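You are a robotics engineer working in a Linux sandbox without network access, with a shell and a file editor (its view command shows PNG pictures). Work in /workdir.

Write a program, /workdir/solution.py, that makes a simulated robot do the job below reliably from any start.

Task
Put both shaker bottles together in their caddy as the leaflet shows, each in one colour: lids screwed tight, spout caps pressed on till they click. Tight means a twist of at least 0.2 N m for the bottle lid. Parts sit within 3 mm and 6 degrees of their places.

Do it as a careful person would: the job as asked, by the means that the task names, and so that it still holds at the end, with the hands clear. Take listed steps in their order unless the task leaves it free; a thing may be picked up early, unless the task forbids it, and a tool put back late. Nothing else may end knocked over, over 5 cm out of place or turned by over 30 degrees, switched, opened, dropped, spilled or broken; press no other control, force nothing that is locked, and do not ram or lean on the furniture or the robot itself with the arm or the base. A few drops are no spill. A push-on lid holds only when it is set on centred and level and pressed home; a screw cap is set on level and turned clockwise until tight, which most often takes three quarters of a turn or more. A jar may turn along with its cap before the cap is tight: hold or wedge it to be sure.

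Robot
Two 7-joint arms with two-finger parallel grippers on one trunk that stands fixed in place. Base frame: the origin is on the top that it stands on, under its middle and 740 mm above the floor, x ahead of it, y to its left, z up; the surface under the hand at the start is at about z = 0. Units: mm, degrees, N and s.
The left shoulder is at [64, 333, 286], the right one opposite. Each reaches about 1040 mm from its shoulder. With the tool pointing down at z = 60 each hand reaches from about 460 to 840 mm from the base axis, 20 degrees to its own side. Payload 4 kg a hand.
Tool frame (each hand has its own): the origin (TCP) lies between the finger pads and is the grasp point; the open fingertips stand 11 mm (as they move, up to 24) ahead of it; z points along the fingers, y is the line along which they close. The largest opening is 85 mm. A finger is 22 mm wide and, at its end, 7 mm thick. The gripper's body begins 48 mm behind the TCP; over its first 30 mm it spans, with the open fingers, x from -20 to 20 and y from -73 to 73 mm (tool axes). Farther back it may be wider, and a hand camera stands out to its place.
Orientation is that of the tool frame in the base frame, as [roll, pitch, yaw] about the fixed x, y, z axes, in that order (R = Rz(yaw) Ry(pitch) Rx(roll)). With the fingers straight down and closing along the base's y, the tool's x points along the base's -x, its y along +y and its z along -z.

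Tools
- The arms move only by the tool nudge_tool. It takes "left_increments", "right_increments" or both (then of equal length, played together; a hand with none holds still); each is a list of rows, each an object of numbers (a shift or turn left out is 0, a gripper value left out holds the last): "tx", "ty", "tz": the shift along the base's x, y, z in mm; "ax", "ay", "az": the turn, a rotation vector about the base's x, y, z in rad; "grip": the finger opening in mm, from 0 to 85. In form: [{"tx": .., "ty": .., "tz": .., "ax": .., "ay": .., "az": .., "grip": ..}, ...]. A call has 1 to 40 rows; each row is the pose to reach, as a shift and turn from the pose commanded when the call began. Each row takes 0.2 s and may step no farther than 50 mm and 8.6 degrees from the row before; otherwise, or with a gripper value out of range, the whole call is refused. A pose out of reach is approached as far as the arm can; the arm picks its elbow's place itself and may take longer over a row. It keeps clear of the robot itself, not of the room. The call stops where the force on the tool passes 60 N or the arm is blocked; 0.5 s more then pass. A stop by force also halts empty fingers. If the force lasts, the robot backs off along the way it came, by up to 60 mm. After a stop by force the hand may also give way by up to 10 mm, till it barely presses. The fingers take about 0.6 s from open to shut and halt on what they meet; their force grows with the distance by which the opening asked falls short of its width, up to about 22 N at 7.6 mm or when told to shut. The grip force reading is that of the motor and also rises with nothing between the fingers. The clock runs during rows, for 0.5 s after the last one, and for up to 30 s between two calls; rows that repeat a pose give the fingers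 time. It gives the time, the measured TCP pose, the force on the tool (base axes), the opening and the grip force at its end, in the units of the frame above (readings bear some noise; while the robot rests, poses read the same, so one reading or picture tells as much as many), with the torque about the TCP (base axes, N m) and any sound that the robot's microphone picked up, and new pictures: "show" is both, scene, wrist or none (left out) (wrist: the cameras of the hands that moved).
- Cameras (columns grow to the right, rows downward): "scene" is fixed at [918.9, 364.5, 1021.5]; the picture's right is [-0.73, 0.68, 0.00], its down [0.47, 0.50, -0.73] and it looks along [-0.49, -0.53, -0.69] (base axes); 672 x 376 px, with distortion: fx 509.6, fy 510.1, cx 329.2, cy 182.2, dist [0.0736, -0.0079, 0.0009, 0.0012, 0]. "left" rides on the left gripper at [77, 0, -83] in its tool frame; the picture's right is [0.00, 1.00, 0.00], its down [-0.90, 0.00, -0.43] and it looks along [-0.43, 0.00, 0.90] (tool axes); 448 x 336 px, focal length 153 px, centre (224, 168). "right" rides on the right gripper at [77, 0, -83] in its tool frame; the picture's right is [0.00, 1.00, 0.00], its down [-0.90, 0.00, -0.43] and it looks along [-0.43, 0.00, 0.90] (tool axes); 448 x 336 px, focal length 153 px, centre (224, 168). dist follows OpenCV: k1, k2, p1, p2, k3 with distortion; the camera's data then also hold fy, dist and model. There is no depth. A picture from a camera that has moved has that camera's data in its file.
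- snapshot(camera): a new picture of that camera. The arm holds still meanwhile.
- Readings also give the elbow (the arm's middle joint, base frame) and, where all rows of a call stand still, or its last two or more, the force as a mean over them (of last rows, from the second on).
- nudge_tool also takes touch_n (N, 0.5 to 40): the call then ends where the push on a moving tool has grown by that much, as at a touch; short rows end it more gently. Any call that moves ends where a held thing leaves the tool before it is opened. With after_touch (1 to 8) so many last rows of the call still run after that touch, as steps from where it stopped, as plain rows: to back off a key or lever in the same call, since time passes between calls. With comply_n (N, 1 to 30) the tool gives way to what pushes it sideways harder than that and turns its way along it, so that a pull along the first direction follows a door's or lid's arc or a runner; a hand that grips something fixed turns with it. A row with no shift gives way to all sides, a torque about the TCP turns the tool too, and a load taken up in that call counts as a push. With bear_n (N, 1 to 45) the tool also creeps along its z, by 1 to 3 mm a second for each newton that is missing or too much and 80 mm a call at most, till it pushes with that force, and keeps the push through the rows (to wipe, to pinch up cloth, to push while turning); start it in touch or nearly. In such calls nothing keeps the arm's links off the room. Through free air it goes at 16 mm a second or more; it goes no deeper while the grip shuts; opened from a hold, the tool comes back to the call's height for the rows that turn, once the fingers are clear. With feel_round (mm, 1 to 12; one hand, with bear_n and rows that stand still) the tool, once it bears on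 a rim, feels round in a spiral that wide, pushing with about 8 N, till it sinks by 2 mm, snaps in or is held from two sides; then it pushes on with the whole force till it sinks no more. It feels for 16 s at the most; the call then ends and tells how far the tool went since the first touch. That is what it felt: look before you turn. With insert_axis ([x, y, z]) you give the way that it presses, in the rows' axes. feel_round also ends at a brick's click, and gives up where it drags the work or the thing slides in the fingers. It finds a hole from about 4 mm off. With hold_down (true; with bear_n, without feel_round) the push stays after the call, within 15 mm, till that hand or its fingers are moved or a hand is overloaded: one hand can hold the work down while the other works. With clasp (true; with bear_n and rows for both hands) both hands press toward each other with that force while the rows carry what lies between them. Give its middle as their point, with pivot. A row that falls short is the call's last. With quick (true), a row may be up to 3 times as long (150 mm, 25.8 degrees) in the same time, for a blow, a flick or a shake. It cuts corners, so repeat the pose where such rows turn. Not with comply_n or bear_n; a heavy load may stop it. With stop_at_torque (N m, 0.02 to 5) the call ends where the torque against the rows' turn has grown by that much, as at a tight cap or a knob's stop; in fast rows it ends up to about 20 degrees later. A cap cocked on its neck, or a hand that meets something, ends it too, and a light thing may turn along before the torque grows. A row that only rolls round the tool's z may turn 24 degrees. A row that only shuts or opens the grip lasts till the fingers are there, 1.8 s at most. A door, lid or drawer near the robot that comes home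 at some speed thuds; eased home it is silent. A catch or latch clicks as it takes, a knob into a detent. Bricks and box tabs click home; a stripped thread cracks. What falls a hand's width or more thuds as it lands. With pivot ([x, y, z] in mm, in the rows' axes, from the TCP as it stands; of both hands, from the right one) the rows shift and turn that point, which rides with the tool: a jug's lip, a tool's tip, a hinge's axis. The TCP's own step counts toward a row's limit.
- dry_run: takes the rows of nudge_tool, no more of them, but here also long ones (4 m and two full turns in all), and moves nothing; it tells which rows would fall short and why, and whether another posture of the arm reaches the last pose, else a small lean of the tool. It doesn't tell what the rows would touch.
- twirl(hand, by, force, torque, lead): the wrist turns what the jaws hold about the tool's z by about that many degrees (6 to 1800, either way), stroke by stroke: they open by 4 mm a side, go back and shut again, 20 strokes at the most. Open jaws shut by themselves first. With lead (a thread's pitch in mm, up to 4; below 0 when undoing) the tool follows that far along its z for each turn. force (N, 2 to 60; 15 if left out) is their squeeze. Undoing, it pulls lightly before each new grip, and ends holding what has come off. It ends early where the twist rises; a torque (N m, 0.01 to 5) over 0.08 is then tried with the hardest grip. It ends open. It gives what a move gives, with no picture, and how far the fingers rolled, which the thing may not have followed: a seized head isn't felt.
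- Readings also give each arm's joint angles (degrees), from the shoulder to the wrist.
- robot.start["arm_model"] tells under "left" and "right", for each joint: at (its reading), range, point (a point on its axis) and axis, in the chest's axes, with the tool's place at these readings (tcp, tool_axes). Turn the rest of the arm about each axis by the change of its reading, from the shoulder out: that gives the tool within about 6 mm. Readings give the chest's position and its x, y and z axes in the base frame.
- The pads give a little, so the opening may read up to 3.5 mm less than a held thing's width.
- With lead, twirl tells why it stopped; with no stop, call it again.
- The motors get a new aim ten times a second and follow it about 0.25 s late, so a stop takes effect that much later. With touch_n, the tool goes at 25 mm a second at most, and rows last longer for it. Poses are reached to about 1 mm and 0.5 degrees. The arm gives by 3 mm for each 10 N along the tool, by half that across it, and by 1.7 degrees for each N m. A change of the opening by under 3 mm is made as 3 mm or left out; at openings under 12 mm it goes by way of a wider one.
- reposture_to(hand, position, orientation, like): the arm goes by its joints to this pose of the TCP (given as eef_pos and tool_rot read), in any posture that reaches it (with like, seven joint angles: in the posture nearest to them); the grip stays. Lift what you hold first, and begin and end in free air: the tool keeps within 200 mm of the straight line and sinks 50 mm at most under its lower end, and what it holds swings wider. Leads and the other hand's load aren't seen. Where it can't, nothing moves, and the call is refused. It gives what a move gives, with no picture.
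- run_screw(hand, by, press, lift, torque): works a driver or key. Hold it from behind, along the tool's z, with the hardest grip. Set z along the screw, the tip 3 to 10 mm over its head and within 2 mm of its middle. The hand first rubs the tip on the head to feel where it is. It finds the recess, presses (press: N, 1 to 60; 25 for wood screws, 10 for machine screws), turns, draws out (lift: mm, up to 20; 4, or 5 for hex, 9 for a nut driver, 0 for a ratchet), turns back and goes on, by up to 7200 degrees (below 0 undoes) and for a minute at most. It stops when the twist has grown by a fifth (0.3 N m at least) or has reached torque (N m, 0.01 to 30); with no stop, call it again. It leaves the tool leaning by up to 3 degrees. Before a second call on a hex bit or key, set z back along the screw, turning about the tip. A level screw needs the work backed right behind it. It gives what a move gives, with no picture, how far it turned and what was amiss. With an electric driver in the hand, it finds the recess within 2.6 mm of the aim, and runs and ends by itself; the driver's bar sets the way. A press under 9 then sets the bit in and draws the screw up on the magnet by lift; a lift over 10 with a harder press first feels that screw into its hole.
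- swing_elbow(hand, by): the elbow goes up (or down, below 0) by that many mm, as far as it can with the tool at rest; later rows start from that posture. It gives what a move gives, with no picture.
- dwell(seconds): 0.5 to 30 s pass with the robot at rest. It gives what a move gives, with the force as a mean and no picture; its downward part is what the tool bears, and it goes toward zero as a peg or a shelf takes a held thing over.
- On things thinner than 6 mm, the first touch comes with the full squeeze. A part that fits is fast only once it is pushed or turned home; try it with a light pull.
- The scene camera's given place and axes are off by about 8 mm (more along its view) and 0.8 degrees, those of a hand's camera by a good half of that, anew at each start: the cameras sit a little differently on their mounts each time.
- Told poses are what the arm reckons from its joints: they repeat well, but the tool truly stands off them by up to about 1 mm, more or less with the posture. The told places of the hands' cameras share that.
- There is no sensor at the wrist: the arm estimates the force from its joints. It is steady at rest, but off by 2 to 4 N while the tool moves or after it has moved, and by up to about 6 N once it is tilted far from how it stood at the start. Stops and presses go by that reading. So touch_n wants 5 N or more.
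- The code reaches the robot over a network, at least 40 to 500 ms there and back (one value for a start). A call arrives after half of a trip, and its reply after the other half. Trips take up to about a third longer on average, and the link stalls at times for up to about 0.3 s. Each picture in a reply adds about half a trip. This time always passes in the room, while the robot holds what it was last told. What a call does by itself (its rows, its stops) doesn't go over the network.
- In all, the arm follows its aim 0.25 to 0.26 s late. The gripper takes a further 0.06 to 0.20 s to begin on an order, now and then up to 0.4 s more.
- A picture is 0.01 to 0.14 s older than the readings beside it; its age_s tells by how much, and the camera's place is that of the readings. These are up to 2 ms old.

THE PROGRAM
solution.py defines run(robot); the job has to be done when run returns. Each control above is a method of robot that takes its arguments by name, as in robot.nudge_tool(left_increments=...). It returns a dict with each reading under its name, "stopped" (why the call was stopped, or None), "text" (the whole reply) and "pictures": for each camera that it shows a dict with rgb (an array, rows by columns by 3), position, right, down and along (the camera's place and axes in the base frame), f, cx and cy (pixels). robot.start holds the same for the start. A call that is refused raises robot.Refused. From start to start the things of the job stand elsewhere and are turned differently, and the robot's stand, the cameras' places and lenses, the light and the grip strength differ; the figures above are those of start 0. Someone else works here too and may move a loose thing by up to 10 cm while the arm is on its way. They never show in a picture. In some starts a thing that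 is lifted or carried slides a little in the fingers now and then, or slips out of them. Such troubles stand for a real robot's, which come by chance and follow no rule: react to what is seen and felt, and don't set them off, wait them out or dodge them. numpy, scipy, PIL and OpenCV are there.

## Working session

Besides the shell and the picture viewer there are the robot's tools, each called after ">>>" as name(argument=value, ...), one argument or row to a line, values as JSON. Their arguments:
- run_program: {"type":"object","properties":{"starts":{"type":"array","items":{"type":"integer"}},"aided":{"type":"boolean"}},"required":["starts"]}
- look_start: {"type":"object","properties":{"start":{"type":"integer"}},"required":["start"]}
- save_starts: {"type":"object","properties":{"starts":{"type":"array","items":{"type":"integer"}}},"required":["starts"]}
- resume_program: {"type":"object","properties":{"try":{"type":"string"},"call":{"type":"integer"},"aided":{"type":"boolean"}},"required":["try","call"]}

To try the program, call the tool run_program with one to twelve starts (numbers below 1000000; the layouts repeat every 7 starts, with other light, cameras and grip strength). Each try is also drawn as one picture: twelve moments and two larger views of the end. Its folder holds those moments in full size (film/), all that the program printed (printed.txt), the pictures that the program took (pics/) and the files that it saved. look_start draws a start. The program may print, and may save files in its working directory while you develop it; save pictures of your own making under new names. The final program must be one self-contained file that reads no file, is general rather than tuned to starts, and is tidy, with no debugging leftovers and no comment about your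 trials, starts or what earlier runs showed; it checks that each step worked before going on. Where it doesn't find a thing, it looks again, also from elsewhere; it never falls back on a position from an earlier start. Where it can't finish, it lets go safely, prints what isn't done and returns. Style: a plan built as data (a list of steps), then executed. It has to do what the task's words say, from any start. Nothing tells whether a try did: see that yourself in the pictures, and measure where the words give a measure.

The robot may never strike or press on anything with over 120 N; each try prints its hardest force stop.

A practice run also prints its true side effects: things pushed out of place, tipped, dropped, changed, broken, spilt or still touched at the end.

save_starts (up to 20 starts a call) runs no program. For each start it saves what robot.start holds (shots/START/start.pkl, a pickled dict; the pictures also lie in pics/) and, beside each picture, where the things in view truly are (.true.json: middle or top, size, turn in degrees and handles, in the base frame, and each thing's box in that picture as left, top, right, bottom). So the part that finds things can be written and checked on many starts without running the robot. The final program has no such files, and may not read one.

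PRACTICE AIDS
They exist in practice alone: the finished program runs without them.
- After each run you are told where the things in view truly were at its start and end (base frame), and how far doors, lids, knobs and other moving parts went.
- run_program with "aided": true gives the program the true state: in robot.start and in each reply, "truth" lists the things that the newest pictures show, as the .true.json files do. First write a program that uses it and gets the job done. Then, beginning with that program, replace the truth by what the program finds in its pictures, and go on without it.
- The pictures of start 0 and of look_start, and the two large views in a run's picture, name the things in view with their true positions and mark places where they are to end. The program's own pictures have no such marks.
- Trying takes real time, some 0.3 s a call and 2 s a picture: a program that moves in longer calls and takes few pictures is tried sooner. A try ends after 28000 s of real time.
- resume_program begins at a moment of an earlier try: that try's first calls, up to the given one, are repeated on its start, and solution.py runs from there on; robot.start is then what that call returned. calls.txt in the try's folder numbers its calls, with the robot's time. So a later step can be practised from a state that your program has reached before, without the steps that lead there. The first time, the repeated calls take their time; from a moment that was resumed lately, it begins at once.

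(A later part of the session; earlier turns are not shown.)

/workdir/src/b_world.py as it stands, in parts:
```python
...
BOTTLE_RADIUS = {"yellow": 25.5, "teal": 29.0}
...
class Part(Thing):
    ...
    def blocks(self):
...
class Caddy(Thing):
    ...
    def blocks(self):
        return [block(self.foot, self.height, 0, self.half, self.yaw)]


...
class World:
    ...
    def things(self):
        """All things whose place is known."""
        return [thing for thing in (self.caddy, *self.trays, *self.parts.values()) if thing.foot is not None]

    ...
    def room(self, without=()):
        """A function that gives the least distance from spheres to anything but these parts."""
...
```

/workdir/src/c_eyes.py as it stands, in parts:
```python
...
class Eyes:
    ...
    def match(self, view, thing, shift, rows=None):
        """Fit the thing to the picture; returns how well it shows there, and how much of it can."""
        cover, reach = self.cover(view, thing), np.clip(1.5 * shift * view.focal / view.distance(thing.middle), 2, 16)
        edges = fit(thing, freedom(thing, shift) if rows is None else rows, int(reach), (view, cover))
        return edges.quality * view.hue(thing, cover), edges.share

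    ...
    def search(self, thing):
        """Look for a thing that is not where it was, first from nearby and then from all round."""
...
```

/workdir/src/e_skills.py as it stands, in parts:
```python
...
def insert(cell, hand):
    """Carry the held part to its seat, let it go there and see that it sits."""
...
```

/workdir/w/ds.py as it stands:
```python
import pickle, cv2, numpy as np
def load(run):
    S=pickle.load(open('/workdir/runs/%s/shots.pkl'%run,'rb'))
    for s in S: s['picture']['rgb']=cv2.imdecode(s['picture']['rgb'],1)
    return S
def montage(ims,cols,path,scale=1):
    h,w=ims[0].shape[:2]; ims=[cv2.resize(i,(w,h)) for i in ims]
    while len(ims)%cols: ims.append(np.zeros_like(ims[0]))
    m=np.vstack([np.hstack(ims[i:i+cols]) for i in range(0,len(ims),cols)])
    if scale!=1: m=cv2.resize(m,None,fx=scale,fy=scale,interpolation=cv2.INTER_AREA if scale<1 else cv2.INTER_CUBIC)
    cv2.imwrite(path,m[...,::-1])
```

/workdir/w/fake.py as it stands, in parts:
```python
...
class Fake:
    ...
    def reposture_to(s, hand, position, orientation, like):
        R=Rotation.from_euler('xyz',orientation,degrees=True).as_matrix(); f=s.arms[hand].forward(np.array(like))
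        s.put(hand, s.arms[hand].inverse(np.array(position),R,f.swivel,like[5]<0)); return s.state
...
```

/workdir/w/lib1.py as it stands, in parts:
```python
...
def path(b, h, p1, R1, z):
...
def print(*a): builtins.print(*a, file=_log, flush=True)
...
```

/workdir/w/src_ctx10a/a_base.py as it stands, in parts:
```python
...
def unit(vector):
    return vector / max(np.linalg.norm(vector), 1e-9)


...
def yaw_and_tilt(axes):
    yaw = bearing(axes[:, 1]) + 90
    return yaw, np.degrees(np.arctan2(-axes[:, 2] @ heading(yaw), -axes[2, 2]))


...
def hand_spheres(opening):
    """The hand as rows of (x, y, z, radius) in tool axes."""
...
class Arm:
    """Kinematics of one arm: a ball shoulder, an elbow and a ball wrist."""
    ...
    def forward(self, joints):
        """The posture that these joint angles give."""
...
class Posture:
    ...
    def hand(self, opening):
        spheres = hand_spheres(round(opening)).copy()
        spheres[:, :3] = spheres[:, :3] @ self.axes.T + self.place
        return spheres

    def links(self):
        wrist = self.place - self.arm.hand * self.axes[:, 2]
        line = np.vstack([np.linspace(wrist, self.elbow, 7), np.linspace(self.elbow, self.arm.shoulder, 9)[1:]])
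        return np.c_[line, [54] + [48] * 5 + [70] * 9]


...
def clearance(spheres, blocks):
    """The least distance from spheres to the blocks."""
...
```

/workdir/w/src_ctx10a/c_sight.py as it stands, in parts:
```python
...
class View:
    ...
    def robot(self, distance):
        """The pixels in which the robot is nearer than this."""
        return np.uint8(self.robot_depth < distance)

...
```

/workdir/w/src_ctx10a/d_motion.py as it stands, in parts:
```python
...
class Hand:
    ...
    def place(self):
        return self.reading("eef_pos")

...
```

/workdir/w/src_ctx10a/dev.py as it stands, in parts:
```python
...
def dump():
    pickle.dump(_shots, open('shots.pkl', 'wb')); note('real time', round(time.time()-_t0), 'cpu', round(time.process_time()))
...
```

View /workdir/runs/042_start121/film.png

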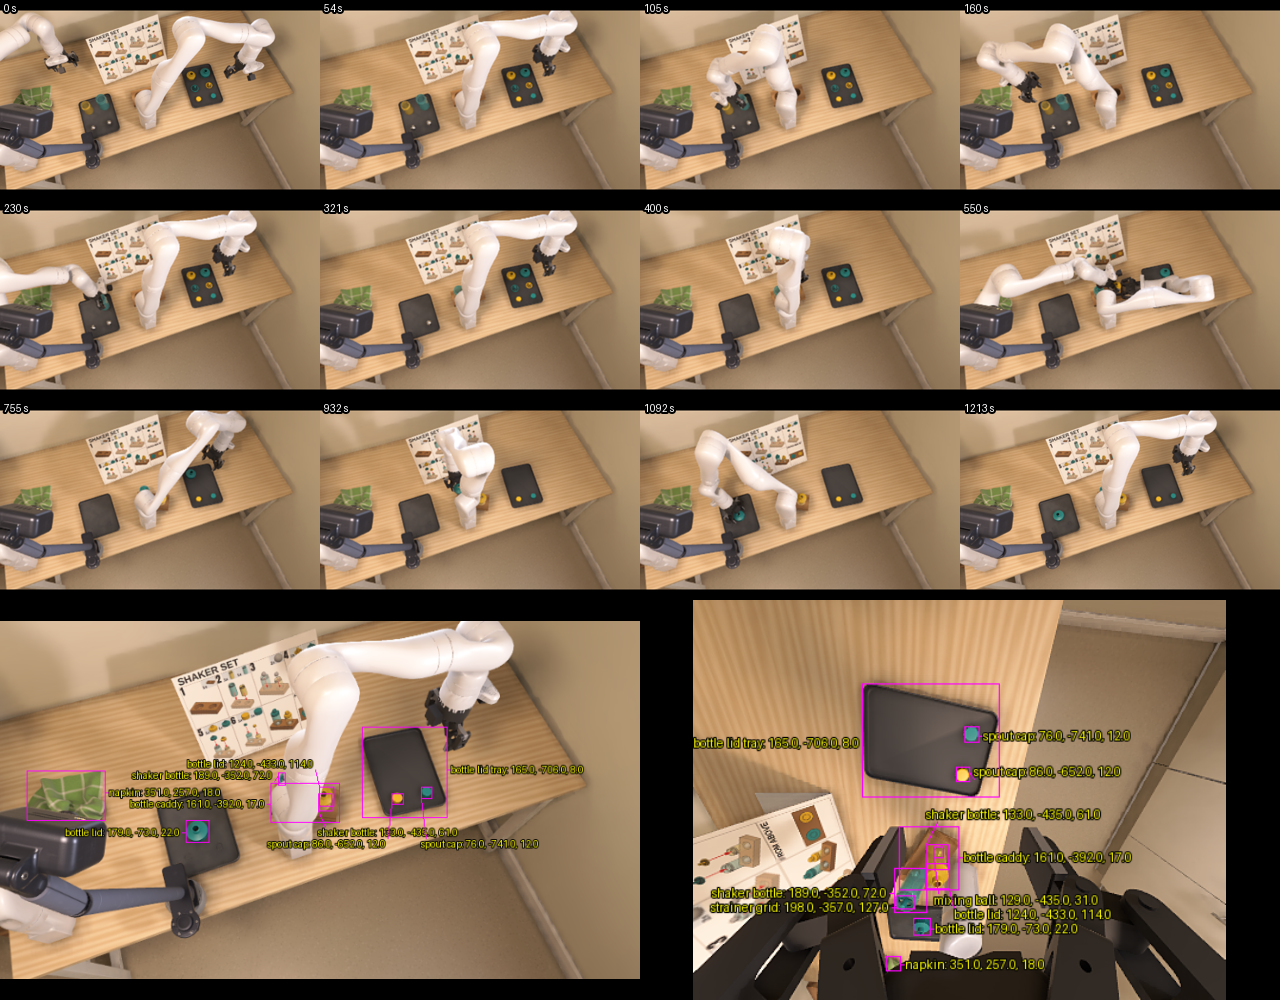

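```bash
cd /workdir && cat w/pe.py | head -40; sed -n 376,386p runs/042_start121/calls.txt | cut -c1-400; python - <<'E'
import pickle, numpy as np
S=pickle.load(open('runs/042_start121/shots.pkl','rb'))
for s in S:
    if 340<s['call']<400:
        print(s['call'], s['side'], [(t['name'], np.round(t['centre']).tolist(), t.get('tilt'), t.get('yaw')) for t in s['truth'] if 'size' in t and t['name'] in ('bottle caddy','shaker bottle','bottle lid')])
E
grep -n "blocked" -r runs/041_start121/printed.txt; ls runs/041_start121; grep -n -i "block" runs/041_start121/calls.txt | head
```

```text
import sys, time
from ds import *
src=''.join(open('/workdir/src/%s.py'%n).read() for n in ('a_base','b_world','c_sight','c_eyes'))
exec(compile(src,'sol','exec'))
from scipy.optimize import least_squares
np.set_printoptions(precision=2, suppress=True, linewidth=190)
START=pickle.load(open('/workdir/shots/0/start.pkl','rb')); ARMS={k:Arm(START,k) for k in SIDES}
KIND={'shaker bottle': 'bottle', 'mixing ball': 'ball', 'strainer grid': 'grid', 'bottle lid': 'lid', 'spout cap': 'cap'}
def note(*a):
    if '-v' in sys.argv: print(*a)
def posture_of(s,k): h=s['hands'][k]; return replace(ARMS[k].forward(h['joints']),place=h['place'],axes=h['axes'])
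def view_of(s,errors):
    sp=np.vstack([np.vstack([posture_of(s,k).hand(h['opening']),posture_of(s,k).links()[1:],ARMS[k].column()]) for k,h in s['hands'].items()])
    return View(s['picture'],errors[s['side']],posture_of(s,s['side']),sp)
def truth_things(s,view):
    out=[]
    for t in s['truth'] or []:
        if 'size' not in t: continue
        n=t['name']; c=np.array(t['centre'],float)
        if n=='bottle caddy': th=Caddy('caddy'); th.foot=c*[1,1,0]; th.frame=turn(UP,t['yaw'])
        elif 'tray' in n: th=Tray('lid tray' if 'lid' in n else 'bottle tray',np.array(t['size'][:2])/2); th.foot=c*[1,1,0]; th.frame=turn(UP,t['yaw'])
        elif n in KIND:
            k=KIND[n]; col='teal' if t['size'][0] in (58,46,60) else 'yellow'
            if k=='cap':
                px=view.project(c[None]); col='teal' if sample(view.tones['teal'],px)[0]>sample(view.tones['yellow'],px)[0] else 'yellow'
            th=Part(k,col); th.foot=np.r_[c[:2], c[2]-th.height/2 if t['tilt']>1 else t['foot_top_z'][0]]; th.tilt=t['tilt'] if k!='ball' else 0
        else: continue
        out.append(th)
    for th in out:
        if th.kind=='bottle' and abs(th.foot[2]-10)<1.5:
            th.fitted=True
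            for g in out:
                if g.kind=='grid' and np.linalg.norm(g.foot-th.top+14*UP)<5: g.fitted=True; th.hollows=[g.hollows[0]+(th.height-14)*UP]
        if th.kind=='ball': th.name+=str(id(th))
    return out
def cover_for(view,thing,things,robot=True):
    d=lambda t: np.linalg.norm(t.middle-view.eye)
    others=[t for t in things if t is not thing and isinstance(t,Part) and t.kind!='ball' and (d(t)<d(thing) or t.colour==thing.colour and thing.kind!='ball' or not isinstance(thing,Part))]
    return view.silhouette(others)|view.robot(400*robot)
def draw(view,edges_list,box=(0,0,448,336),z=3):
376 731.8 s nudge_tool
377 734.6 s reposture_to
378 737.4 s reposture_to
379 739.0 s nudge_tool
380 741.5 s nudge_tool
381 743.3 s nudge_tool
382 752.0 s reposture_to
383 753.3 s nudge_tool
384 753.7 s snapshot
385 755.5 s nudge_tool
386 757.5 s nudge_tool
346 right [('bottle caddy', [205.0, -378.0, 17.0], 0, -94.0), ('shaker bottle', [208.0, -329.0, 68.0], 0, -104.0), ('shaker bottle', [202.0, -429.0, 58.0], 0, 179.0), ('bottle lid', [235.0, -759.0, 22.0], 0, -96.0), ('bottle lid', [202.0, -429.0, 113.0], 0, -146.0)]
353 right [('bottle caddy', [205.0, -378.0, 17.0], 0, -94.0), ('shaker bottle', [208.0, -329.0, 68.0], 0, -104.0), ('shaker bottle', [202.0, -429.0, 58.0], 0, 179.0), ('bottle lid', [235.0, -759.0, 22.0], 0, -96.0), ('bottle lid', [202.0, -429.0, 112.0], 0, 174.0)]
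359 right [('bottle caddy', [205.0, -378.0, 17.0], 0, -94.0), ('shaker bottle', [208.0, -329.0, 68.0], 0, -104.0), ('shaker bottle', [202.0, -429.0, 58.0], 0, 179.0), ('bottle lid', [235.0, -759.0, 22.0], 0, -96.0), ('bottle lid', [202.0, -429.0, 112.0], 0, 134.0)]
365 right [('bottle caddy', [205.0, -378.0, 17.0], 0, -94.0), ('shaker bottle', [208.0, -329.0, 68.0], 0, -104.0), ('shaker bottle', [202.0, -429.0, 58.0], 0, 173.0), ('bottle lid', [235.0, -759.0, 22.0], 0, -96.0), ('bottle lid', [203.0, -429.0, 112.0], 0, 106.0)]
372 right [('bottle caddy', [205.0, -378.0, 17.0], 0, -94.0), ('shaker bottle', [208.0, -329.0, 68.0], 0, -104.0), ('shaker bottle', [203.0, -429.0, 58.0], 0, 171.0), ('bottle lid', [235.0, -759.0, 22.0], 0, -96.0), ('bottle lid', [203.0, -429.0, 112.0], 0, 103.0)]
384 right [('bottle caddy', [161.0, -392.0, 17.0], 0, -116.0), ('shaker bottle', [189.0, -352.0, 72.0], 11, -128.0), ('shaker bottle', [133.0, -435.0, 61.0], 10, 142.0), ('bottle lid', [256.0, -674.0, 22.0], 0, -96.0), ('bottle lid', [124.0, -433.0, 114.0], 10, 75.0)]
388 right [('bottle caddy', [161.0, -392.0, 17.0], 0, -116.0), ('shaker bottle', [189.0, -352.0, 72.0], 11, -128.0), ('shaker bottle', [133.0, -435.0, 61.0], 10, 142.0), ('bottle lid', [256.0, -674.0, 22.0], 0, -96.0), ('bottle lid', [124.0, -433.0, 114.0], 10, 75.0)]
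390 right [('bottle caddy', [161.0, -392.0, 17.0], 0, -116.0), ('shaker bottle', [189.0, -352.0, 72.0], 11, -128.0), ('shaker bottle', [133.0, -435.0, 61.0], 10, 142.0), ('bottle lid', [256.0, -674.0, 22.0], 0, -96.0), ('bottle lid', [124.0, -433.0, 114.0], 10, 75.0)]
397 right [('bottle caddy', [161.0, -392.0, 17.0], 0, -116.0), ('shaker bottle', [189.0, -352.0, 72.0], 11, -128.0), ('shaker bottle', [133.0, -435.0, 61.0], 10, 142.0), ('bottle lid', [179.0, -336.0, 209.0], 0, -36.0), ('bottle lid', [124.0, -433.0, 114.0], 10, 75.0)]
1:Mishap: the right arm was stopped: stopped (right hand): the arm was blocked (hand on something outside); the commanded pose is now the measured one
calls.txt
film
film.png
pics
printed.txt
solution.py
```

```bash
cd /workdir && cat > w/q1.py <<'E'
import sys, pickle, io, os
os.chdir('/tmp')
src=''.join(open('/workdir/src/%s.py'%n).read() for n in ('a_base','b_world','c_sight','c_eyes','d_motion','e_skills'))
exec(compile(src,'sol','exec'))
np.set_printoptions(precision=1, suppress=True, linewidth=190)
def note(*a): pass
def load(run, step, state=None):
    class U(pickle.Unpickler):
        def persistent_load(self, n): return None if n=='robot' else (state or {}) if n=='state' else globals()[n]
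        def find_class(self, m, n):
            return globals()[n] if n in globals() and m not in ('numpy','builtins') and not m.startswith('numpy') else super().find_class(m,n)
    return U(open('/workdir/runs/%s/step%02d.bin'%(run,step),'rb')).load()[0]
if __name__=='__main__':
    cell=load('042_start121',8)
    arm=cell.arms['right']; w=cell.world
    a=np.array([-112,63,-36,116,-10,75,147.]); b=np.array([-69,41,0,80,-2,74,-5.])
    for t in w.things(): print(t, t.foot, t.fitted)
    stack=np.array([i for c in BOTTLE_RADIUS for p in w.stack(c) for i in p.blocks()])
    for s in np.linspace(0,1,21):
        p=arm.forward(a+s*(b-a)); H=p.hand(82)
        d=[clearance(h[None],stack) for h in H]; i=np.argmin(d)
        print(round(s,2),p.place,np.round(yaw_and_tilt(p.axes)),round(min(d),1),hand_spheres(82)[i], round(clearance(p.links(),stack)), round(w.room()(H),1))
E
python w/q1.py
```

```text
caddy [ 205.1 -378.4    0. ] False
bottle tray [179.1 -73.8   0. ] False
lid tray [ 165.9 -706.7    0. ] False
yellow bottle [ 202.2 -429.2   10. ] True
teal bottle [ 207.6 -328.8   10. ] True
ball for the yellow bottle [ 202.2 -429.2   15. ] True
ball for the teal bottle [ 207.6 -328.8   15. ] True
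yellow grid [ 202.2 -429.2   92. ] True
teal grid [ 207.6 -328.8  112. ] True
yellow lid [ 202.2 -429.2   94. ] True
teal lid [ 235.6 -759.7    4. ] False
yellow cap [  85.6 -652.2    4. ] False
teal cap [  76.2 -742.     4. ] False
0.0 [ 201.9 -441.7  149.6] [ 66. -77.] 24.7 [ -7.  -45.    8.1   4. ] 130 24.7
0.05 [ 201.5 -453.1  137.7] [ 65. -74.] 19.5 [ -7.  -45.    8.1   4. ] 130 19.5
0.1 [ 200.8 -465.2  126.7] [ 63. -71.] 16.4 [ -7.  -45.    8.1   4. ] 130 16.4
0.15 [ 199.9 -477.9  116.5] [ 60. -68.] 16.5 [ -7.  -45.    8.1   4. ] 130 16.5
0.2 [ 199.  -491.3  107.3] [ 55. -65.] 18.6 [  0.  -45.    8.1   4. ] 130 18.6
0.25 [ 198.1 -505.5   99.2] [ 49. -61.] 22.8 [  7.  -45.    8.1   4. ] 130 22.8
0.3 [ 197.3 -520.3   92.2] [ 41. -55.] 31.6 [  7.  -45.    8.1   4. ] 130 31.6
0.35 [ 196.8 -535.7   86.4] [ 31. -48.] 43.8 [  7.  -45.    8.1   4. ] 130 34.0
0.4 [ 196.5 -551.8   81.9] [ 20. -37.] 57.9 [  7.  -45.    8.1   4. ] 130 28.7
0.45 [ 196.6 -568.3   78.7] [  7. -23.] 73.3 [  0.  -45.    8.1   4. ] 130 28.8
0.5 [ 197.1 -585.3   76.9] [-4. -7.] 88.5 [ -7.  -45.    8.1   4. ] 130 19.6
0.55 [ 198.2 -602.8   76.6] [-15.   5.] 104.7 [ -7.  -45.    8.1   4. ] 130 22.1
0.6 [ 199.8 -620.5   77.7] [-24.  13.] 122.0 [ -7.  -45.    8.1   4. ] 130 34.9
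0.65 [ 202.1 -638.4   80.4] [-32.  19.] 140.3 [ -7.  -45.    8.1   4. ] 130 41.9
0.7 [ 205.1 -656.4   84.6] [-39.  21.] 159.7 [ -7.  -45.    8.1   4. ] 130 48.9
0.75 [ 208.7 -674.4   90.3] [-45.  22.] 179.9 [ -7.  -45.    8.1   4. ] 130 54.9
0.8 [ 213.1 -692.3   97.6] [-51.  22.] 201.0 [ -7.  -45.    8.1   4. ] 130 55.2
0.85 [ 218.3 -710.   106.5] [-57.  22.] 222.6 [ -7.  -45.    8.1   4. ] 130 61.2
0.9 [ 224.1 -727.3  117. ] [-63.  20.] 244.8 [ -7.  -45.    8.1   4. ] 130 68.3
0.95 [ 230.7 -744.1  129. ] [-69.  18.] 267.4 [ -7.  -45.    8.1   4. ] 130 80.1
1.0 [ 238.  -760.3  142.5] [-75.  15.] 290.5 [ -7.  -45.    8.1   4. ] 130 94.9
```

```bash
cd /workdir && cat > w/q2.py <<'E'
import glob,re,sys
for f in sorted(glob.glob('/workdir/runs/0[34]*/log.txt')):
    L=open(f).read().split('\n'); seqs=[]; cur=None; stop=False; h=t=None
    for l in L:
        if ' screw ' in l and 'turner' in l: cur=[]; seqs.append(cur)
        if cur is None: continue
        if 'stop_at_torque' in l: stop='stopped' in l
        m=re.search(r' height ([\d.]+) ([\d.]+) \[.*, ([\d.]+)\]',l)
        if m: cur.append(['h',float(m[1]),float(m[3]),None])
        m=re.search(r'TRUE lid ([\d.]+)',l)
        if m and cur and cur[-1][0]=='h': cur[-1][3]=float(m[1])
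        m=re.search(r' stroke (-?\d+)',l)
        if m: cur.append(['s',int(m[1]),stop])
    for s in seqs:
        H=[x for x in s if x[0]=='h']; S=[x for x in s if x[0]=='s']
        if not H or not S: continue
        ok=[x for x in H if x[1]>0.33]
        err=[round(x[2]-x[3],1) for x in ok if x[3]]
        print(f.split('/')[-2], len(S), 'seen %d/%d'%(len(ok),len(H)), 'sunk %.1f'%(ok[0][2]-ok[-1][2]) if ok else '', 'err', (err[0], err[-1], min(err), max(err)) if err else '', ' '.join('%d:%d%s'%(i,x[1],'*' if x[2] else '') for i,x in enumerate(S) if x[2] or x[1]<38))
E
python w/q2.py
```

```text
030_start46 15 seen 16/16 sunk 6.0 err (-0.8, -0.8, -1.4, -0.2) 13:34* 14:2*
030_start46 15 seen 16/16 sunk 6.0 err (-1.1, -1.1, -1.3, -0.2) 13:33* 14:3*
030_start49 21 seen 22/22 sunk 5.6 err (-0.6, -2.2, -2.9, -0.0) 
030_start49 16 seen 17/17 sunk 6.1 err (-1.6, -1.8, -1.8, -0.7) 13:21* 15:20*
030_start53 15 seen 16/16 sunk 6.8 err (0.1, -0.8, -0.9, 0.7) 13:30* 14:3*
030_start53 15 seen 16/16 sunk 5.9 err (-0.7, -0.6, -0.7, 0.4) 13:34* 14:6*
030_start55 16 seen 17/17 sunk 6.2 err (-0.3, -0.5, -0.9, 0.4) 14:15* 15:18*
030_start55 15 seen 16/16 sunk 6.0 err (-0.9, -1.0, -1.1, -0.1) 13:32* 14:5*
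030_start57 16 seen 17/17 sunk 6.0 err (-0.8, -0.8, -0.9, 0.3) 14:21* 15:19*
030_start57 15 seen 16/16 sunk 6.0 err (-0.9, -0.9, -0.9, 0.0) 13:23* 14:18*
030_start59 15 seen 16/16 sunk 5.9 err (-0.6, -0.5, -0.8, 0.9) 13:39* 14:10*
030_start59 16 seen 17/17 sunk 6.0 err (-1.1, -1.0, -1.4, 0.1) 14:11* 15:12*
030_start60 15 seen 16/16 sunk 6.0 err (-1.2, -1.2, -1.6, -0.5) 13:35* 14:9*
030_start60 15 seen 16/16 sunk 5.7 err (-1.2, -0.9, -1.3, -0.3) 13:21* 14:5*
030_start61 16 seen 17/17 sunk 6.1 err (-0.5, -0.6, -0.7, 0.5) 13:38* 15:13*
030_start61 17 seen 18/18 sunk 5.4 err (-1.4, -0.8, -1.4, -0.1) 14:13* 16:14*
030_start62 15 seen 16/16 sunk 6.7 err (-0.6, -1.2, -1.4, 0.0) 13:24* 14:33*
030_start62 17 seen 18/18 sunk 5.9 err (-0.9, -0.8, -1.1, 0.2) 14:5* 16:8*
030_start63 16 seen 17/17 sunk 6.2 err (-0.5, -0.7, -0.7, 0.4) 14:28* 15:4*
030_start63 15 seen 16/16 sunk 5.9 err (-0.5, -0.5, -0.7, 0.1) 13:17* 14:23*
031_start58 16 seen 17/17 sunk 5.2 err (-1.2, -0.4, -1.2, 0.2) 13:27* 15:2*
031_start58 16 seen 17/17 sunk 5.5 err (-1.2, -0.7, -1.3, -0.2) 13:39* 15:12*
031_start62 16 seen 17/17 sunk 6.4 err (-0.5, -1.0, -1.2, 0.3) 14:21* 15:25*
031_start62 15 seen 16/16 sunk 5.8 err (-1.0, -0.9, -1.2, -0.1) 13:22* 14:24*
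031_start62 4 seen 5/5 sunk -0.4 err (-0.8, -0.4, -0.8, -0.4) 0:16* 3:17*
031_start65 15 seen 16/16 sunk 7.4 err (-0.4, -1.8, -1.9, 0.1) 13:28* 14:2*
031_start65 15 seen 16/16 sunk 6.4 err (0.3, -0.1, -0.1, 1.0) 13:19* 14:4*
031_start66 15 seen 16/16 sunk 6.4 err (-1.2, -1.6, -1.7, -0.3) 13:37* 14:9*
031_start66 15 seen 16/16 sunk 5.5 err (-1.3, -0.8, -1.3, -0.0) 13:36* 14:27*
031_start67 15 seen 16/16 sunk 5.9 err (-0.7, -0.6, -1.2, -0.1) 13:32* 14:2*
031_start67 15 seen 16/16 sunk 5.9 err (-1.8, -1.7, -2.0, -0.9) 13:34* 14:7*
031_start68 15 seen 16/16 sunk 5.1 err (-0.4, 0.4, -0.6, 0.4) 13:36* 14:8*
031_start68 15 seen 16/16 sunk 5.8 err (-0.9, -0.7, -0.9, 0.2) 13:38* 14:9*
031_start69 15 seen 16/16 sunk 6.1 err (-1.2, -1.4, -1.7, -0.5) 13:22* 14:26*
031_start69 16 seen 17/17 sunk 5.9 err (-0.9, -0.8, -1.0, 0.4) 14:11* 15:14*
031_start70 15 seen 16/16 sunk 5.8 err (-0.6, -0.4, -1.0, 0.4) 13:37* 14:9*
031_start70 17 seen 18/18 sunk 6.2 err (-0.8, -1.0, -1.0, 0.0) 13:23* 16:22*
031_start71 15 seen 16/16 sunk 5.2 err (-0.7, 0.1, -0.7, 0.5) 13:23* 14:17*
031_start71 15 seen 16/16 sunk 6.3 err (-0.9, -1.2, -1.2, -0.1) 13:23* 14:5*
031_start72 15 seen 16/16 sunk 5.7 err (-0.6, -0.2, -0.6, 0.4) 13:26* 14:13*
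031_start72 16 seen 17/17 sunk 5.2 err (-1.0, -0.2, -1.0, 0.4) 14:3* 15:4*
031_start73 15 seen 16/16 sunk 6.1 err (-0.6, -0.7, -0.7, 0.4) 13:32* 14:4*
031_start73 15 seen 16/16 sunk 5.1 err (-1.2, -0.2, -1.2, 0.4) 13:38* 14:21*
031_start79 15 seen 16/16 sunk 5.7 err (-0.9, -0.6, -1.3, 0.2) 13:28* 14:4*
031_start79 15 seen 16/16 sunk 5.0 err (-0.7, 0.3, -0.7, 0.8) 13:35* 14:8*
032_start62 16 seen 17/17 sunk 6.5 err (-0.7, -1.2, -1.3, 0.0) 13:24* 15:23*
032_start62 16 seen 17/17 sunk 5.7 err (-0.8, -0.5, -0.9, 0.0) 14:5* 15:8*
032_start73 15 seen 16/16 sunk 7.2 err (0.3, -0.9, -0.9, 0.4) 13:29* 14:9*
032_start73 15 seen 16/16 sunk 5.6 err (-1.0, -0.6, -1.0, 0.5) 13:29* 14:9*
032_start80 17 seen 18/18 sunk 6.1 err (-0.7, -0.8, -1.0, 0.7) 14:14* 16:17*
032_start80 16 seen 17/17 sunk 6.3 err (-0.7, -1.0, -1.0, 0.2) 14:12* 15:11*
032_start81 15 seen 16/16 sunk 5.0 err (-1.6, -0.5, -2.1, 0.0) 13:28* 14:3*
032_start81 15 seen 16/16 sunk 5.9 err (-1.8, -1.7, -2.0, -0.7) 13:36* 14:7*
032_start82 15 seen 16/16 sunk 6.5 err (-1.0, -1.5, -1.5, -0.3) 13:38* 14:10*
032_start82 15 seen 16/16 sunk 6.0 err (-1.2, -1.2, -1.6, 0.1) 13:21* 14:20*
032_start83 17 seen 18/18 sunk 6.3 err (-0.2, -0.5, -0.6, 0.5) 14:20* 16:20*
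032_start83 16 seen 17/17 sunk 5.7 err (-0.7, -0.4, -0.7, 0.2) 14:13* 15:19*
032_start84 16 seen 17/17 sunk 5.2 err (-1.5, -0.8, -1.7, -0.0) 14:9* 15:11*
032_start84 15 seen 16/16 sunk 5.9 err (-0.6, -0.5, -0.8, 0.1) 13:25* 14:5*
032_start85 15 seen 16/16 sunk 6.4 err (0.3, -0.1, -0.6, 1.3) 13:25* 14:6*
032_start85 15 seen 16/16 sunk 6.0 err (-0.5, -0.5, -0.7, 0.2) 13:24* 14:3*
032_start86 15 seen 16/16 sunk 6.5 err (-0.2, -0.7, -0.9, 0.4) 13:26* 14:3*
032_start86 15 seen 16/16 sunk 5.9 err (-0.0, 0.0, -0.3, 0.8) 13:38* 14:10*
032_start87 15 seen 16/16 sunk 6.4 err (-0.5, -0.9, -1.1, 0.1) 13:28* 14:2*
032_start87 15 seen 16/16 sunk 5.7 err (-1.1, -0.8, -1.1, 0.2) 13:20* 14:8*
032_start88 15 seen 16/16 sunk 6.0 err (-1.2, -1.2, -1.2, 0.1) 13:37* 14:7*
032_start88 15 seen 16/16 sunk 6.3 err (-0.2, -0.5, -0.5, 0.6) 13:18* 14:2*
032_start89 15 seen 16/16 sunk 6.3 err (-1.4, -1.7, -1.8, -0.6) 13:27* 14:18*
032_start89 15 seen 16/16 sunk 5.5 err (-0.8, -0.3, -0.8, 0.1) 13:33* 14:5*
034_start100 15 seen 16/16 sunk 5.3 err (-1.2, -0.5, -1.5, 0.2) 13:27* 14:4*
034_start101 15 seen 16/16 sunk 6.1 err (-1.3, -1.5, -1.5, -0.1) 13:38* 14:10*
034_start101 15 seen 16/16 sunk 6.2 err (-0.7, -0.9, -0.9, 0.1) 13:26* 14:8*
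035_start100 1 seen 2/2 sunk -0.1 err (-1.2, -1.1, -1.2, -1.1) 0:2*
040_start96 19 seen 20/20 sunk 5.9 err (-0.6, -0.5, -0.7, 0.3) 15:16* 18:15*
040_start96 16 seen 17/17 sunk 5.4 err (-1.0, -0.3, -1.0, 0.1) 13:24* 15:8*
042_start118 15 seen 16/16 sunk 6.1 err (-0.9, -1.0, -1.2, -0.1) 13:19* 14:18*
042_start118 16 seen 17/17 sunk 5.8 err (-0.3, -0.0, -0.4, 0.7) 14:16* 15:16*
042_start120 15 seen 16/16 sunk 4.5 err (-0.9, 0.5, -0.9, 1.3) 13:36* 14:21*
042_start120 15 seen 16/16 sunk 6.3 err (-0.8, -1.2, -1.2, -0.0) 13:26* 14:16*
042_start121 15 seen 16/16 sunk 6.1 err (-0.9, -1.1, -1.5, 0.0) 13:29* 14:3*
042_start123 16 seen 17/17 sunk 6.3 err (3.2, 2.9, 2.8, 3.8) 14:2* 15:2*
042_start123 16 seen 17/17 sunk 6.0 err (-0.5, -0.4, -0.5, 0.5) 13:22* 15:22*
```

```bash
cd /workdir && cat > solution.py <<'E'
import numpy as np
def run(robot):
    print(robot.start['right_joint angles'], robot.start['right_eef_pos'])
    from scipy.spatial.transform import Rotation
    R = Rotation.from_euler('z', -75, degrees=True).as_matrix() @ Rotation.from_euler('y', 15, degrees=True).as_matrix() @ np.diag([1., -1, -1])
    r = robot.reposture_to(hand='right', position=[236.4, -762.2, 142.0], orientation=Rotation.from_matrix(R).as_euler('xyz', degrees=True).tolist(), like=[-69, 41, 0, 80, -2, 74, -5])
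    print(r['text'])
E
```

```text
(no output)
```

>>> resume_program(
  try="042_start121",
  call=381,
  aided=true,
)

```text
start 121: the program ran to its end; ended at 752 s after 1 calls; force stops 0; side effects: none; picture: runs/043_start121/film.png
truly, at the start (base frame, mm): bottle caddy middle [205.0, -378.0, 17.0], turned -94.0 degrees; shaker bottle middle [229.0, -118.0, 62.0], turned -90.0 degrees; mixing ball middle [119.0, -118.0, 18.0], turned -90.0 degrees; strainer grid middle [161.0, -660.0, 17.0], turned -96.0 degrees; shaker bottle middle [229.0, -28.0, 52.0], turned -90.0 degrees; mixing ball middle [119.0, -28.0, 18.0], turned -90.0 degrees; strainer grid middle [151.0, -750.0, 17.0], turned -96.0 degrees; bottle lid middle [235.0, -759.0, 22.0], turned -96.0 degrees; spout cap middle [76.0, -741.0, 12.0], turned -96.0 degrees; bottle lid middle [245.0, -670.0, 22.0], turned -96.0 degrees; spout cap middle [86.0, -652.0, 12.0], turned -96.0 degrees; bottle lid tray middle [166.0, -706.0, 8.0], turned -96.0 degrees; bottle tray middle [179.0, -73.0, 8.0], turned -90.0 degrees; napkin middle [351.0, 257.0, 18.0], its own corners [[315.0, 211.0, 1.0], [266.0, 279.0, 15.0], [380.0, 358.0, 1.0], [467.0, 147.0, 1.0]], 32% lying open; shaker leaflet middle [479.0, -355.0, 133.0], turned -85.0 degrees
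truly, at the end (base frame, mm): bottle caddy middle [162.0, -393.0, 17.0], turned -115.0 degrees; shaker bottle middle [190.0, -352.0, 72.0], turned -128.0 degrees; strainer grid middle [199.0, -359.0, 127.0], turned -38.0 degrees; shaker bottle middle [135.0, -436.0, 61.0], turned 141.0 degrees; mixing ball middle [131.0, -436.0, 31.0], turned 104.0 degrees; bottle lid middle [235.0, -759.0, 22.0], turned -96.0 degrees; spout cap middle [76.0, -741.0, 12.0], turned -96.0 degrees; bottle lid middle [126.0, -432.0, 114.0], turned 74.0 degrees; spout cap middle [86.0, -652.0, 12.0], turned -96.0 degrees; bottle lid tray middle [166.0, -706.0, 8.0], turned -96.0 degrees; napkin middle [351.0, 257.0, 18.0], its own corners [[315.0, 211.0, 1.0], [266.0, 279.0, 15.0], [380.0, 358.0, 1.0], [467.0, 147.0, 1.0]], 32% lying open
[-111.5, 63.4, -35.5, 116.5, -9.7, 74.8, 147.4] [199.8, -436.0, 148.3]
t: 752.1
left_eef_pos: [440.4, 330.2, 339.8]
left_tool_rot: [-179.9, 0.0, -0.1]
left_contact_force: [-2.8, -0.7, 2.7]
left_wrist_torque: [0.22, -0.42, -0.1]
left_gripper_width: 64.8
left_grasp_force: 0.0
left_joint angles: [0.5, 9.6, 0.7, 89.8, 0.0, 80.6, 0.4]
left_elbow: [130.0, 334.9, 701.0]
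right_eef_pos: [236.3, -762.6, 141.9]
right_tool_rot: [-180.0, 15.0, -74.7]
right_contact_force: [-0.4, -1.3, 2.1]
right_wrist_torque: [-0.15, 0.03, 0.15]
right_gripper_width: 82.4
right_grasp_force: 0.1
right_joint angles: [-68.9, 41.2, 0.2, 79.8, -1.7, 74.0, -5.0]
right_elbow: [155.0, -590.1, 603.0]
chest position: [0.1, 0.1, 285.6]
chest axes: [[1.0, 0.0, 0.0], [0.0, 1.0, 0.0], [0.0, 0.0, 1.0]]
```

View /workdir/runs/043_start121/film.png

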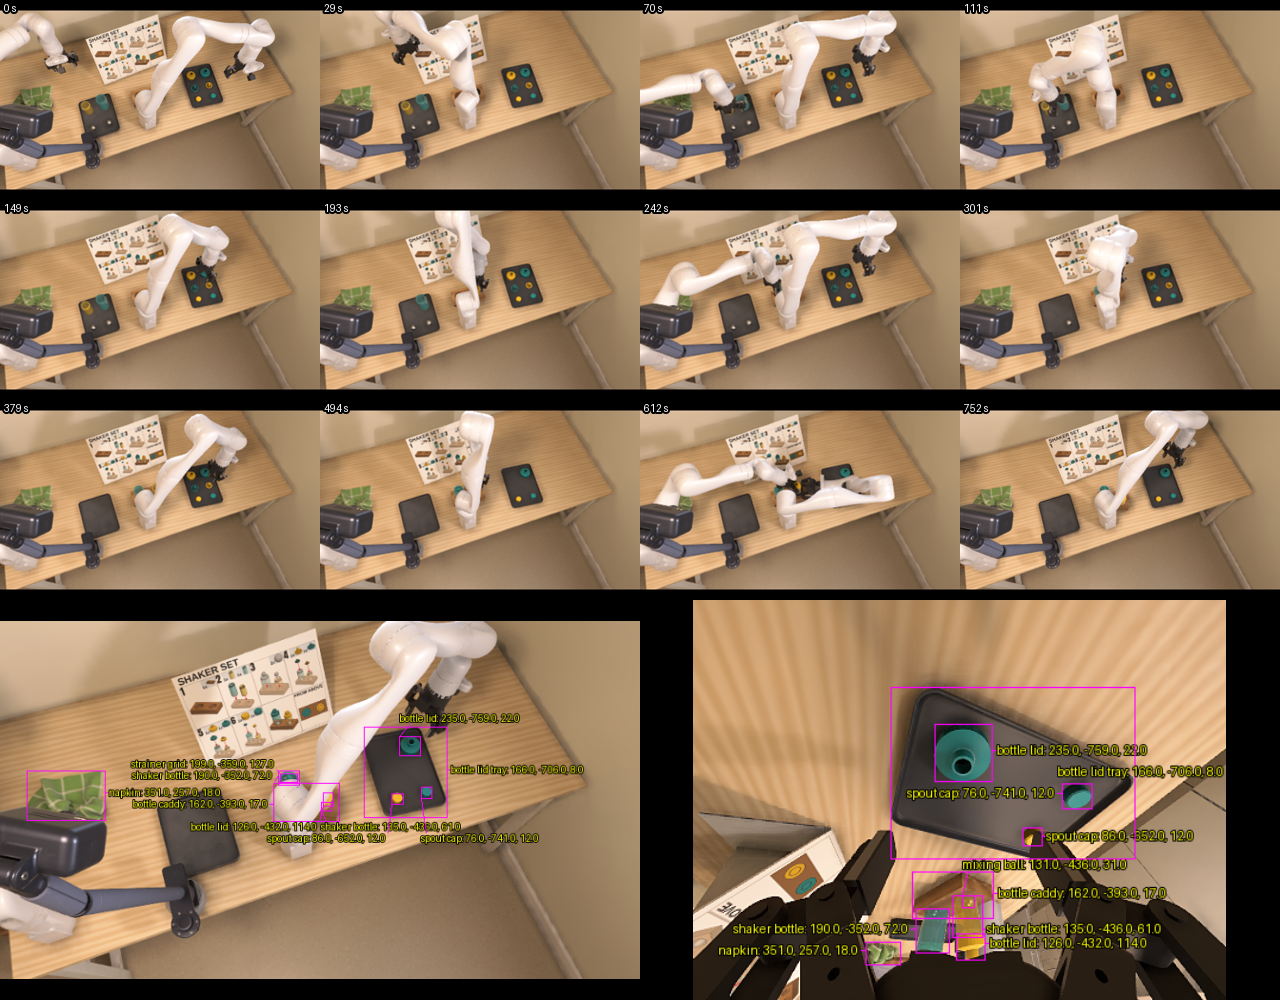

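```bash
cd /workdir && ls runs/043_start121/film; python - <<'E'
import re,glob,numpy as np
# duration of repostures against the largest joint change
rows=[]
for f in glob.glob('/workdir/runs/042*/log.txt')+glob.glob('/workdir/runs/032*/log.txt'):
    last={}; tl=0
    for l in open(f):
        m=re.match(r'\s*([\d.]+) #(\d+)\s+\. (\w+) (\w) \d+ (\[.*?\]) .* q \[(.*?)\]',l)
        if not m: continue
        q=np.array(m[6].split(),float); t=float(m[1]); p=np.array(eval(m[5]))
        if m[3]=='rep' and m[4] in last:
            d=abs(q-last[m[4]][0]); rows.append((d.max(),d.argmax(),t-tl,f.split('/')[-2],m[2],last[m[4]][0],q,last[m[4]][1],p,m[4]))
        last[m[4]]=q,p; tl=t
rows.sort(key=lambda r:-r[0])
print(len(rows))
for r in rows[:40]: print(r[0],r[1],round(r[2],1),r[3],r[4],r[7],r[8])
import pickle; pickle.dump(rows,open('/tmp/reps.pkl','wb'))
E
```

```text
00_0s.png
01_29s.png
02_70s.png
03_111s.png
04_149s.png
05_193s.png
06_242s.png
07_301s.png
08_379s.png
09_494s.png
10_612s.png
11_752s.png
1256
195.0 6 10.6 032_start88 611 [ 205.9 -646.1   88.5] [ 231.4 -604.8  259.9]
181.0 6 9.9 032_start88 638 [ 214.3 -637.    88.5] [ 231.4 -604.3  259.7]
155.0 4 8.6 032_start86 410 [440.1 328.9 365.1] [ 208.6 -318.5  183.5]
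153.0 6 8.5 032_start82 524 [ 221.9 -373.   159.1] [  93.3 -708.4  340. ]
152.0 6 8.7 042_start121 382 [ 199.8 -436.3  148.5] [ 236.4 -763.3  141.9]
152.0 6 8.5 032_start86 380 [ 199.8 -434.8  147.5] [ 235.9 -761.6  142.3]
150.0 6 8.4 042_start120 529 [ 215.5 -380.4  184. ] [  93.2 -708.2  339.8]
149.0 6 8.4 032_start84 521 [ 210.9 -366.4  184.4] [  93.2 -708.9  340. ]
149.0 6 8.3 032_start83 532 [ 188.3 -408.1  183.8] [  93.5 -708.2  340.1]
148.0 6 8.8 032_start88 519 [ 201.9 -407.3  159.4] [  93.1 -708.7  340.2]
148.0 6 8.3 032_start83 405 [  93.7 -708.2  340.4] [ 188.7 -407.1  184. ]
147.0 6 8.4 032_start85 542 [ 216.5 -378.4  185.4] [  93.4 -708.3  339.9]
146.0 6 8.2 042_start123 534 [ 201.9 -409.5  184.3] [  93.1 -708.5  339.9]
146.0 6 8.3 032_start81 578 [ 201.5 -409.2  184.6] [  92.5 -708.9  339.7]
145.0 6 8.1 032_start89 517 [ 225.9 -376.3  185.1] [  92.9 -708.2  340. ]
144.0 4 8.2 032_start84 240 [ 315.5 -171.1  260.8] [ 198.8 -250.4  348.2]
140.0 6 7.9 042_start120 5 [542.9 -15.1 339.7] [439.5 330.7 340.2]
136.0 6 7.6 032_start89 5 [451.6 -85.7 339.4] [439.8 330.2 339.9]
135.0 6 8.0 042_start118 5 [453.8 -74.6 358.5] [440.1 330.2 340.5]
135.0 6 7.8 032_start84 5 [453.3 -76.1 358.6] [440.  329.7 340.1]
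131.0 6 7.8 032_start86 41 [154.2 -75.9 169.9] [193.6 -94.2 169.9]
130.0 6 8.2 042_start121 40 [155.5 -76.  169.8] [194.1 -94.5 169.7]
130.0 6 7.6 032_start80 5 [372.  -58.6 339.9] [439.9 330.  340. ]
130.0 6 7.4 032_start73 5 [375. -26. 340.] [439.6 329.6 340.2]
129.0 6 8.1 042_start118 38 [ 233.9 -619.4  169.7] [ 195.4 -638.9  169.8]
129.0 6 7.6 042_start121 5 [376.1 -12.2 339.8] [440.2 330.3 339.8]
129.0 6 7.3 032_start62 5 [450.9 -90.6 340. ] [440.1 329.9 339.9]
129.0 6 7.3 032_start89 41 [ 287.1 -565.9  170.8] [ 254.3 -593.8  169.8]
129.0 6 7.3 032_start82 5 [376.1 -19.3 340. ] [439.8 329.6 339.7]
129.0 6 7.4 032_start82 40 [ 286.8 -569.8  170.1] [ 253.2 -596.3  170.4]
128.0 6 8.1 042_start118 49 [219.6 -13.8 169.6] [257.6 -35.6 169.6]
128.0 6 7.4 042_start120 42 [ 239.7 -615.8  170.7] [ 200.7 -636.   169.5]
128.0 6 7.3 042_start120 53 [184.1  -9.3 170.3] [222.6 -27.7 170. ]
128.0 6 7.2 042_start123 5 [373.7 -34.5 339.7] [440.2 329.8 339.8]
128.0 6 7.6 042_start123 38 [ 237.2 -606.8  170.1] [ 199.9 -627.2  169.5]
128.0 6 7.4 042_start123 49 [194.3 -17.7 170.6] [232.7 -36.7 169.9]
128.0 6 7.2 032_start88 39 [ 234.9 -607.7  169.9] [ 196.6 -628.1  169.8]
128.0 6 8.1 032_start80 38 [ 245.3 -616.4  170.3] [ 207.8 -637.5  169.8]
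128.0 6 8.0 032_start80 49 [193.8  -7.9 170.6] [232.  -26.7 169.7]
128.0 6 7.3 032_start62 49 [220.3 -15.6 170.9] [257.8 -37.1 170.1]
```

```bash
cd /workdir && cat > w/q3.py <<'E'
import sys; sys.path.insert(0,'/workdir/w')
from q1 import *
cell=load('042_start121',8)
rows=pickle.load(open('/tmp/reps.pkl','rb')); out=[]
for d,j,dt,run,call,a,b,p,q,side in rows:
    arm=cell.arms['left' if side=='l' else 'right']
    P=np.array([arm.forward(a+s*(b-a)).place for s in np.linspace(0,1,21)])
    sink=min(P[0,2],P[-1,2])-P[:,2].min()
    u=unit(P[-1]-P[0]); off=np.linalg.norm((P-P[0])-np.outer((P-P[0])@u,u),axis=1).max()
    out.append((sink,off,d,dt,run,call,a,b,p,q))
out.sort(key=lambda r:-r[0])
for r in out[:14]: print(np.round(r[:4],1),*r[4:])
out.sort(key=lambda r:-r[1])
print()
for r in out[:8]: print(np.round(r[:4],1),*r[4:])
E
python w/q3.py; grep -n "#37[6-9] \|#38[0-3] " runs/032_start86/log.txt | cut -c1-200
```

```text
[ 69.5  74.7 152.    8.5] 032_start86 380 [-111.   64.  -36.  116.   -9.   75.  147.] [-68.  41.   1.  80.  -2.  74.  -5.] [ 199.8 -434.8  147.5] [ 235.9 -761.6  142.3]
[ 65.9  72.8 152.    8.7] 042_start121 382 [-112.   63.  -36.  116.  -10.   75.  147.] [-69.  41.   0.  80.  -2.  74.  -5.] [ 199.8 -436.3  148.5] [ 236.4 -763.3  141.9]
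[65.5 70.7 80.   5.2] 032_start82 378 [ 15.  47. -27. 110. -80.  80. -60.] [-1. 10. -2. 90.  0. 81.  0.] [ 226.3 -146.4  342.3] [440.2 330.5 339.7]
[64.8 73.7 80.   4.8] 032_start89 368 [ 15.  47. -28. 110. -80.  80. -60.] [-2. 10. -2. 90.  0. 81.  0.] [ 222.2 -145.9  345.4] [440.  330.2 340.4]
[ 47.4 105.5 150.    8.4] 042_start120 529 [-109.   63.  -35.  126.  -16.   71.  151.] [-84.  10.   1.  90.   0.  81.   1.] [ 215.5 -380.4  184. ] [  93.2 -708.2  339.8]
[ 46.8 105.9 149.    8.4] 032_start84 521 [-102.   64.  -36.  124.  -13.   74.  150.] [-82.  10.   3.  90.   0.  81.   1.] [ 210.9 -366.4  184.4] [  93.2 -708.9  340. ]
[ 42.1 104.  147.    8.4] 032_start85 542 [-112.   58.  -39.  128.  -15.   67.  148.] [-84.   9.   1.  90.   0.  80.   1.] [ 216.5 -378.4  185.4] [  93.4 -708.3  339.9]
[34.8 53.3 73.   4.4] 042_start120 366 [ 18.  40. -17. 108. -73.  78. -73.] [-1. 10. -1. 90.  0. 81.  0.] [ 248.8 -127.4  304.7] [439.6 330.6 340.5]
[33.3 51.7 76.   4.8] 032_start84 366 [ 16.  38. -20. 110. -76.  72. -72.] [-2. 10. -2. 90.  0. 81.  0.] [ 262.6 -134.8  313.1] [440.4 330.3 340. ]
[ 33.2  89.8 146.    8.3] 032_start81 578 [-113.   58.  -39.  122.  -12.   74.  146.] [-84.  10.   1.  90.   0.  81.   0.] [ 201.5 -409.2  184.6] [  92.5 -708.9  339.7]
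[ 32.6  89.7 149.    8.3] 032_start83 532 [-106.   63.  -34.  117.  -10.   83.  150.] [-81.   9.   5.  90.  -1.  81.   1.] [ 188.3 -408.1  183.8] [  93.5 -708.2  340.1]
[ 32.5  89.7 146.    8.2] 042_start123 534 [-113.   58.  -38.  122.  -12.   74.  147.] [-83.  10.   2.  90.   0.  81.   1.] [ 201.9 -409.5  184.3] [  93.1 -708.5  339.9]
[ 32.2  89.5 148.    8.3] 032_start83 405 [-82.   9.   3.  90.   0.  80.   1.] [-103.   63.  -34.  116.  -10.   84.  149.] [  93.7 -708.2  340.4] [ 188.7 -407.1  184. ]
[ 30.7  91.9 145.    8.1] 032_start89 517 [-93.  59. -38. 118. -12.  78. 146.] [-82.  10.   4.  90.  -1.  81.   1.] [ 225.9 -376.3  185.1] [  92.9 -708.2  340. ]

[  0.  153.6 155.    8.6] 032_start86 410 [ 0.  9.  0. 86.  0. 85.  0.] [  41.   64.  -36.  119. -155.   68. -152.] [440.1 328.9 365.1] [ 208.6 -318.5  183.5]
[ 46.8 105.9 149.    8.4] 032_start84 521 [-102.   64.  -36.  124.  -13.   74.  150.] [-82.  10.   3.  90.   0.  81.   1.] [ 210.9 -366.4  184.4] [  93.2 -708.9  340. ]
[ 47.4 105.5 150.    8.4] 042_start120 529 [-109.   63.  -35.  126.  -16.   71.  151.] [-84.  10.   1.  90.   0.  81.   1.] [ 215.5 -380.4  184. ] [  93.2 -708.2  339.8]
[ 42.1 104.  147.    8.4] 032_start85 542 [-112.   58.  -39.  128.  -15.   67.  148.] [-84.   9.   1.  90.   0.  80.   1.] [ 216.5 -378.4  185.4] [  93.4 -708.3  339.9]
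[ 30.2  93.6 148.    8.8] 032_start88 519 [-111.   62.  -36.  122.  -11.   72.  148.] [-84.  10.   1.  90.   0.  81.   0.] [ 201.9 -407.3  159.4] [  93.1 -708.7  340.2]
[ 30.7  91.9 145.    8.1] 032_start89 517 [-93.  59. -38. 118. -12.  78. 146.] [-82.  10.   4.  90.  -1.  81.   1.] [ 225.9 -376.3  185.1] [  92.9 -708.2  340. ]
[ 33.2  89.8 146.    8.3] 032_start81 578 [-113.   58.  -39.  122.  -12.   74.  146.] [-84.  10.   1.  90.   0.  81.   0.] [ 201.5 -409.2  184.6] [  92.5 -708.9  339.7]
[ 32.5  89.7 146.    8.2] 042_start123 534 [-113.   58.  -38.  122.  -12.   74.  147.] [-83.  10.   2.  90.   0.  81.   1.] [ 201.9 -409.5  184.3] [  93.1 -708.5  339.9]
467: 673.6 #376    . rep l 0 [439.4, 330.7, 389.9] [-0. -0.] F [1.8, -1.4, 0.7] w 65.2 q [ 0  9  0 82  0 89  0]   
468: 675.0 #377    . nud l 3 [440.1, 329.1, 339.6] [0. 0.] F [2.0, -0.4, 2.9] w 65.2 q [-1 10  0 90  0 81  0]   
469: 677.3 #378    . nud r 8 [199.8, -434.7, 147.7] [ 68. -78.] F [-1.1, 3.4, -0.4] w 72.5 q [-111   64  -36  116  -10   75  147]   
470: 677.3 #378 STEP 8 screw teal lid
471: 679.0 #379    . nud r 2 [199.8, -434.8, 147.5] [ 68. -78.] F [-1.1, 3.5, -0.4] w 82.4 q [-111   64  -36  116   -9   75  147]   
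472: 687.5 #380    . rep r 0 [235.9, -761.6, 142.3] [-75.  15.] F [0.5, 0.6, 0.8] w 82.4 q [-68  41   1  80  -2  74  -5]   
473: 688.9 #381    . nud r 3 [236.5, -761.4, 116.3] [-75.  15.] F [-0.3, 0.2, 2.0] w 82.4 q [-68  43   1  82  -3  70  -4]   
474: 688.9 #382 look teal lid 0.92 1.0 [-0.3 -0.9  0. ]
475: 688.9 #382 LOOK True teal lid err [-0.1 -0.2 -0.5] tilt 0/0.0 
476: 691.1 #383    . nud r 6 [235.8, -761.7, 61.9] [-75.  15.] F [1.2, -0.4, 1.6] w 82.1 q [-68  48   2  84  -3  63  -4]   
```

```bash
cd /workdir && cat src/a_base.py > solution.py && cat >> solution.py <<'E'
def run(robot):
    arm = Arm(pickle_start(robot), 'right')
    a = np.array(robot.start['right_joint angles']); b = np.array([-68.9, 41.2, 0.2, 79.8, -1.7, 74.0, -5.0])
    for s in (1/3, 2/3, 1):
        p = arm.forward(a + s * (b - a))
        r = robot.reposture_to(hand='right', position=p.place.tolist(), orientation=Rotation.from_matrix(p.axes).as_euler('xyz', degrees=True).tolist(), like=p.joints.tolist())
        print(r['t'], r['right_eef_pos'], r['right_joint angles'], p.joints.round(), r['stopped'])
import pickle, base64, zlib
def pickle_start(robot): return pickle.loads(zlib.decompress(base64.b64decode(START)))
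E
python - <<'E'
import pickle,base64,zlib,os
print(os.listdir('shots'))
s=pickle.load(open('shots/0/start.pkl','rb'))
s={k:s[k] for k in ('arm_model','chest axes','chest position')}
open('solution.py','a').write('START=%r\n'%base64.b64encode(zlib.compress(pickle.dumps(s))))
E
```

```text
['3', '8', '5', '9', '2', '11', '13', '6', '7', '0', '10', '12', '4', '1']
```

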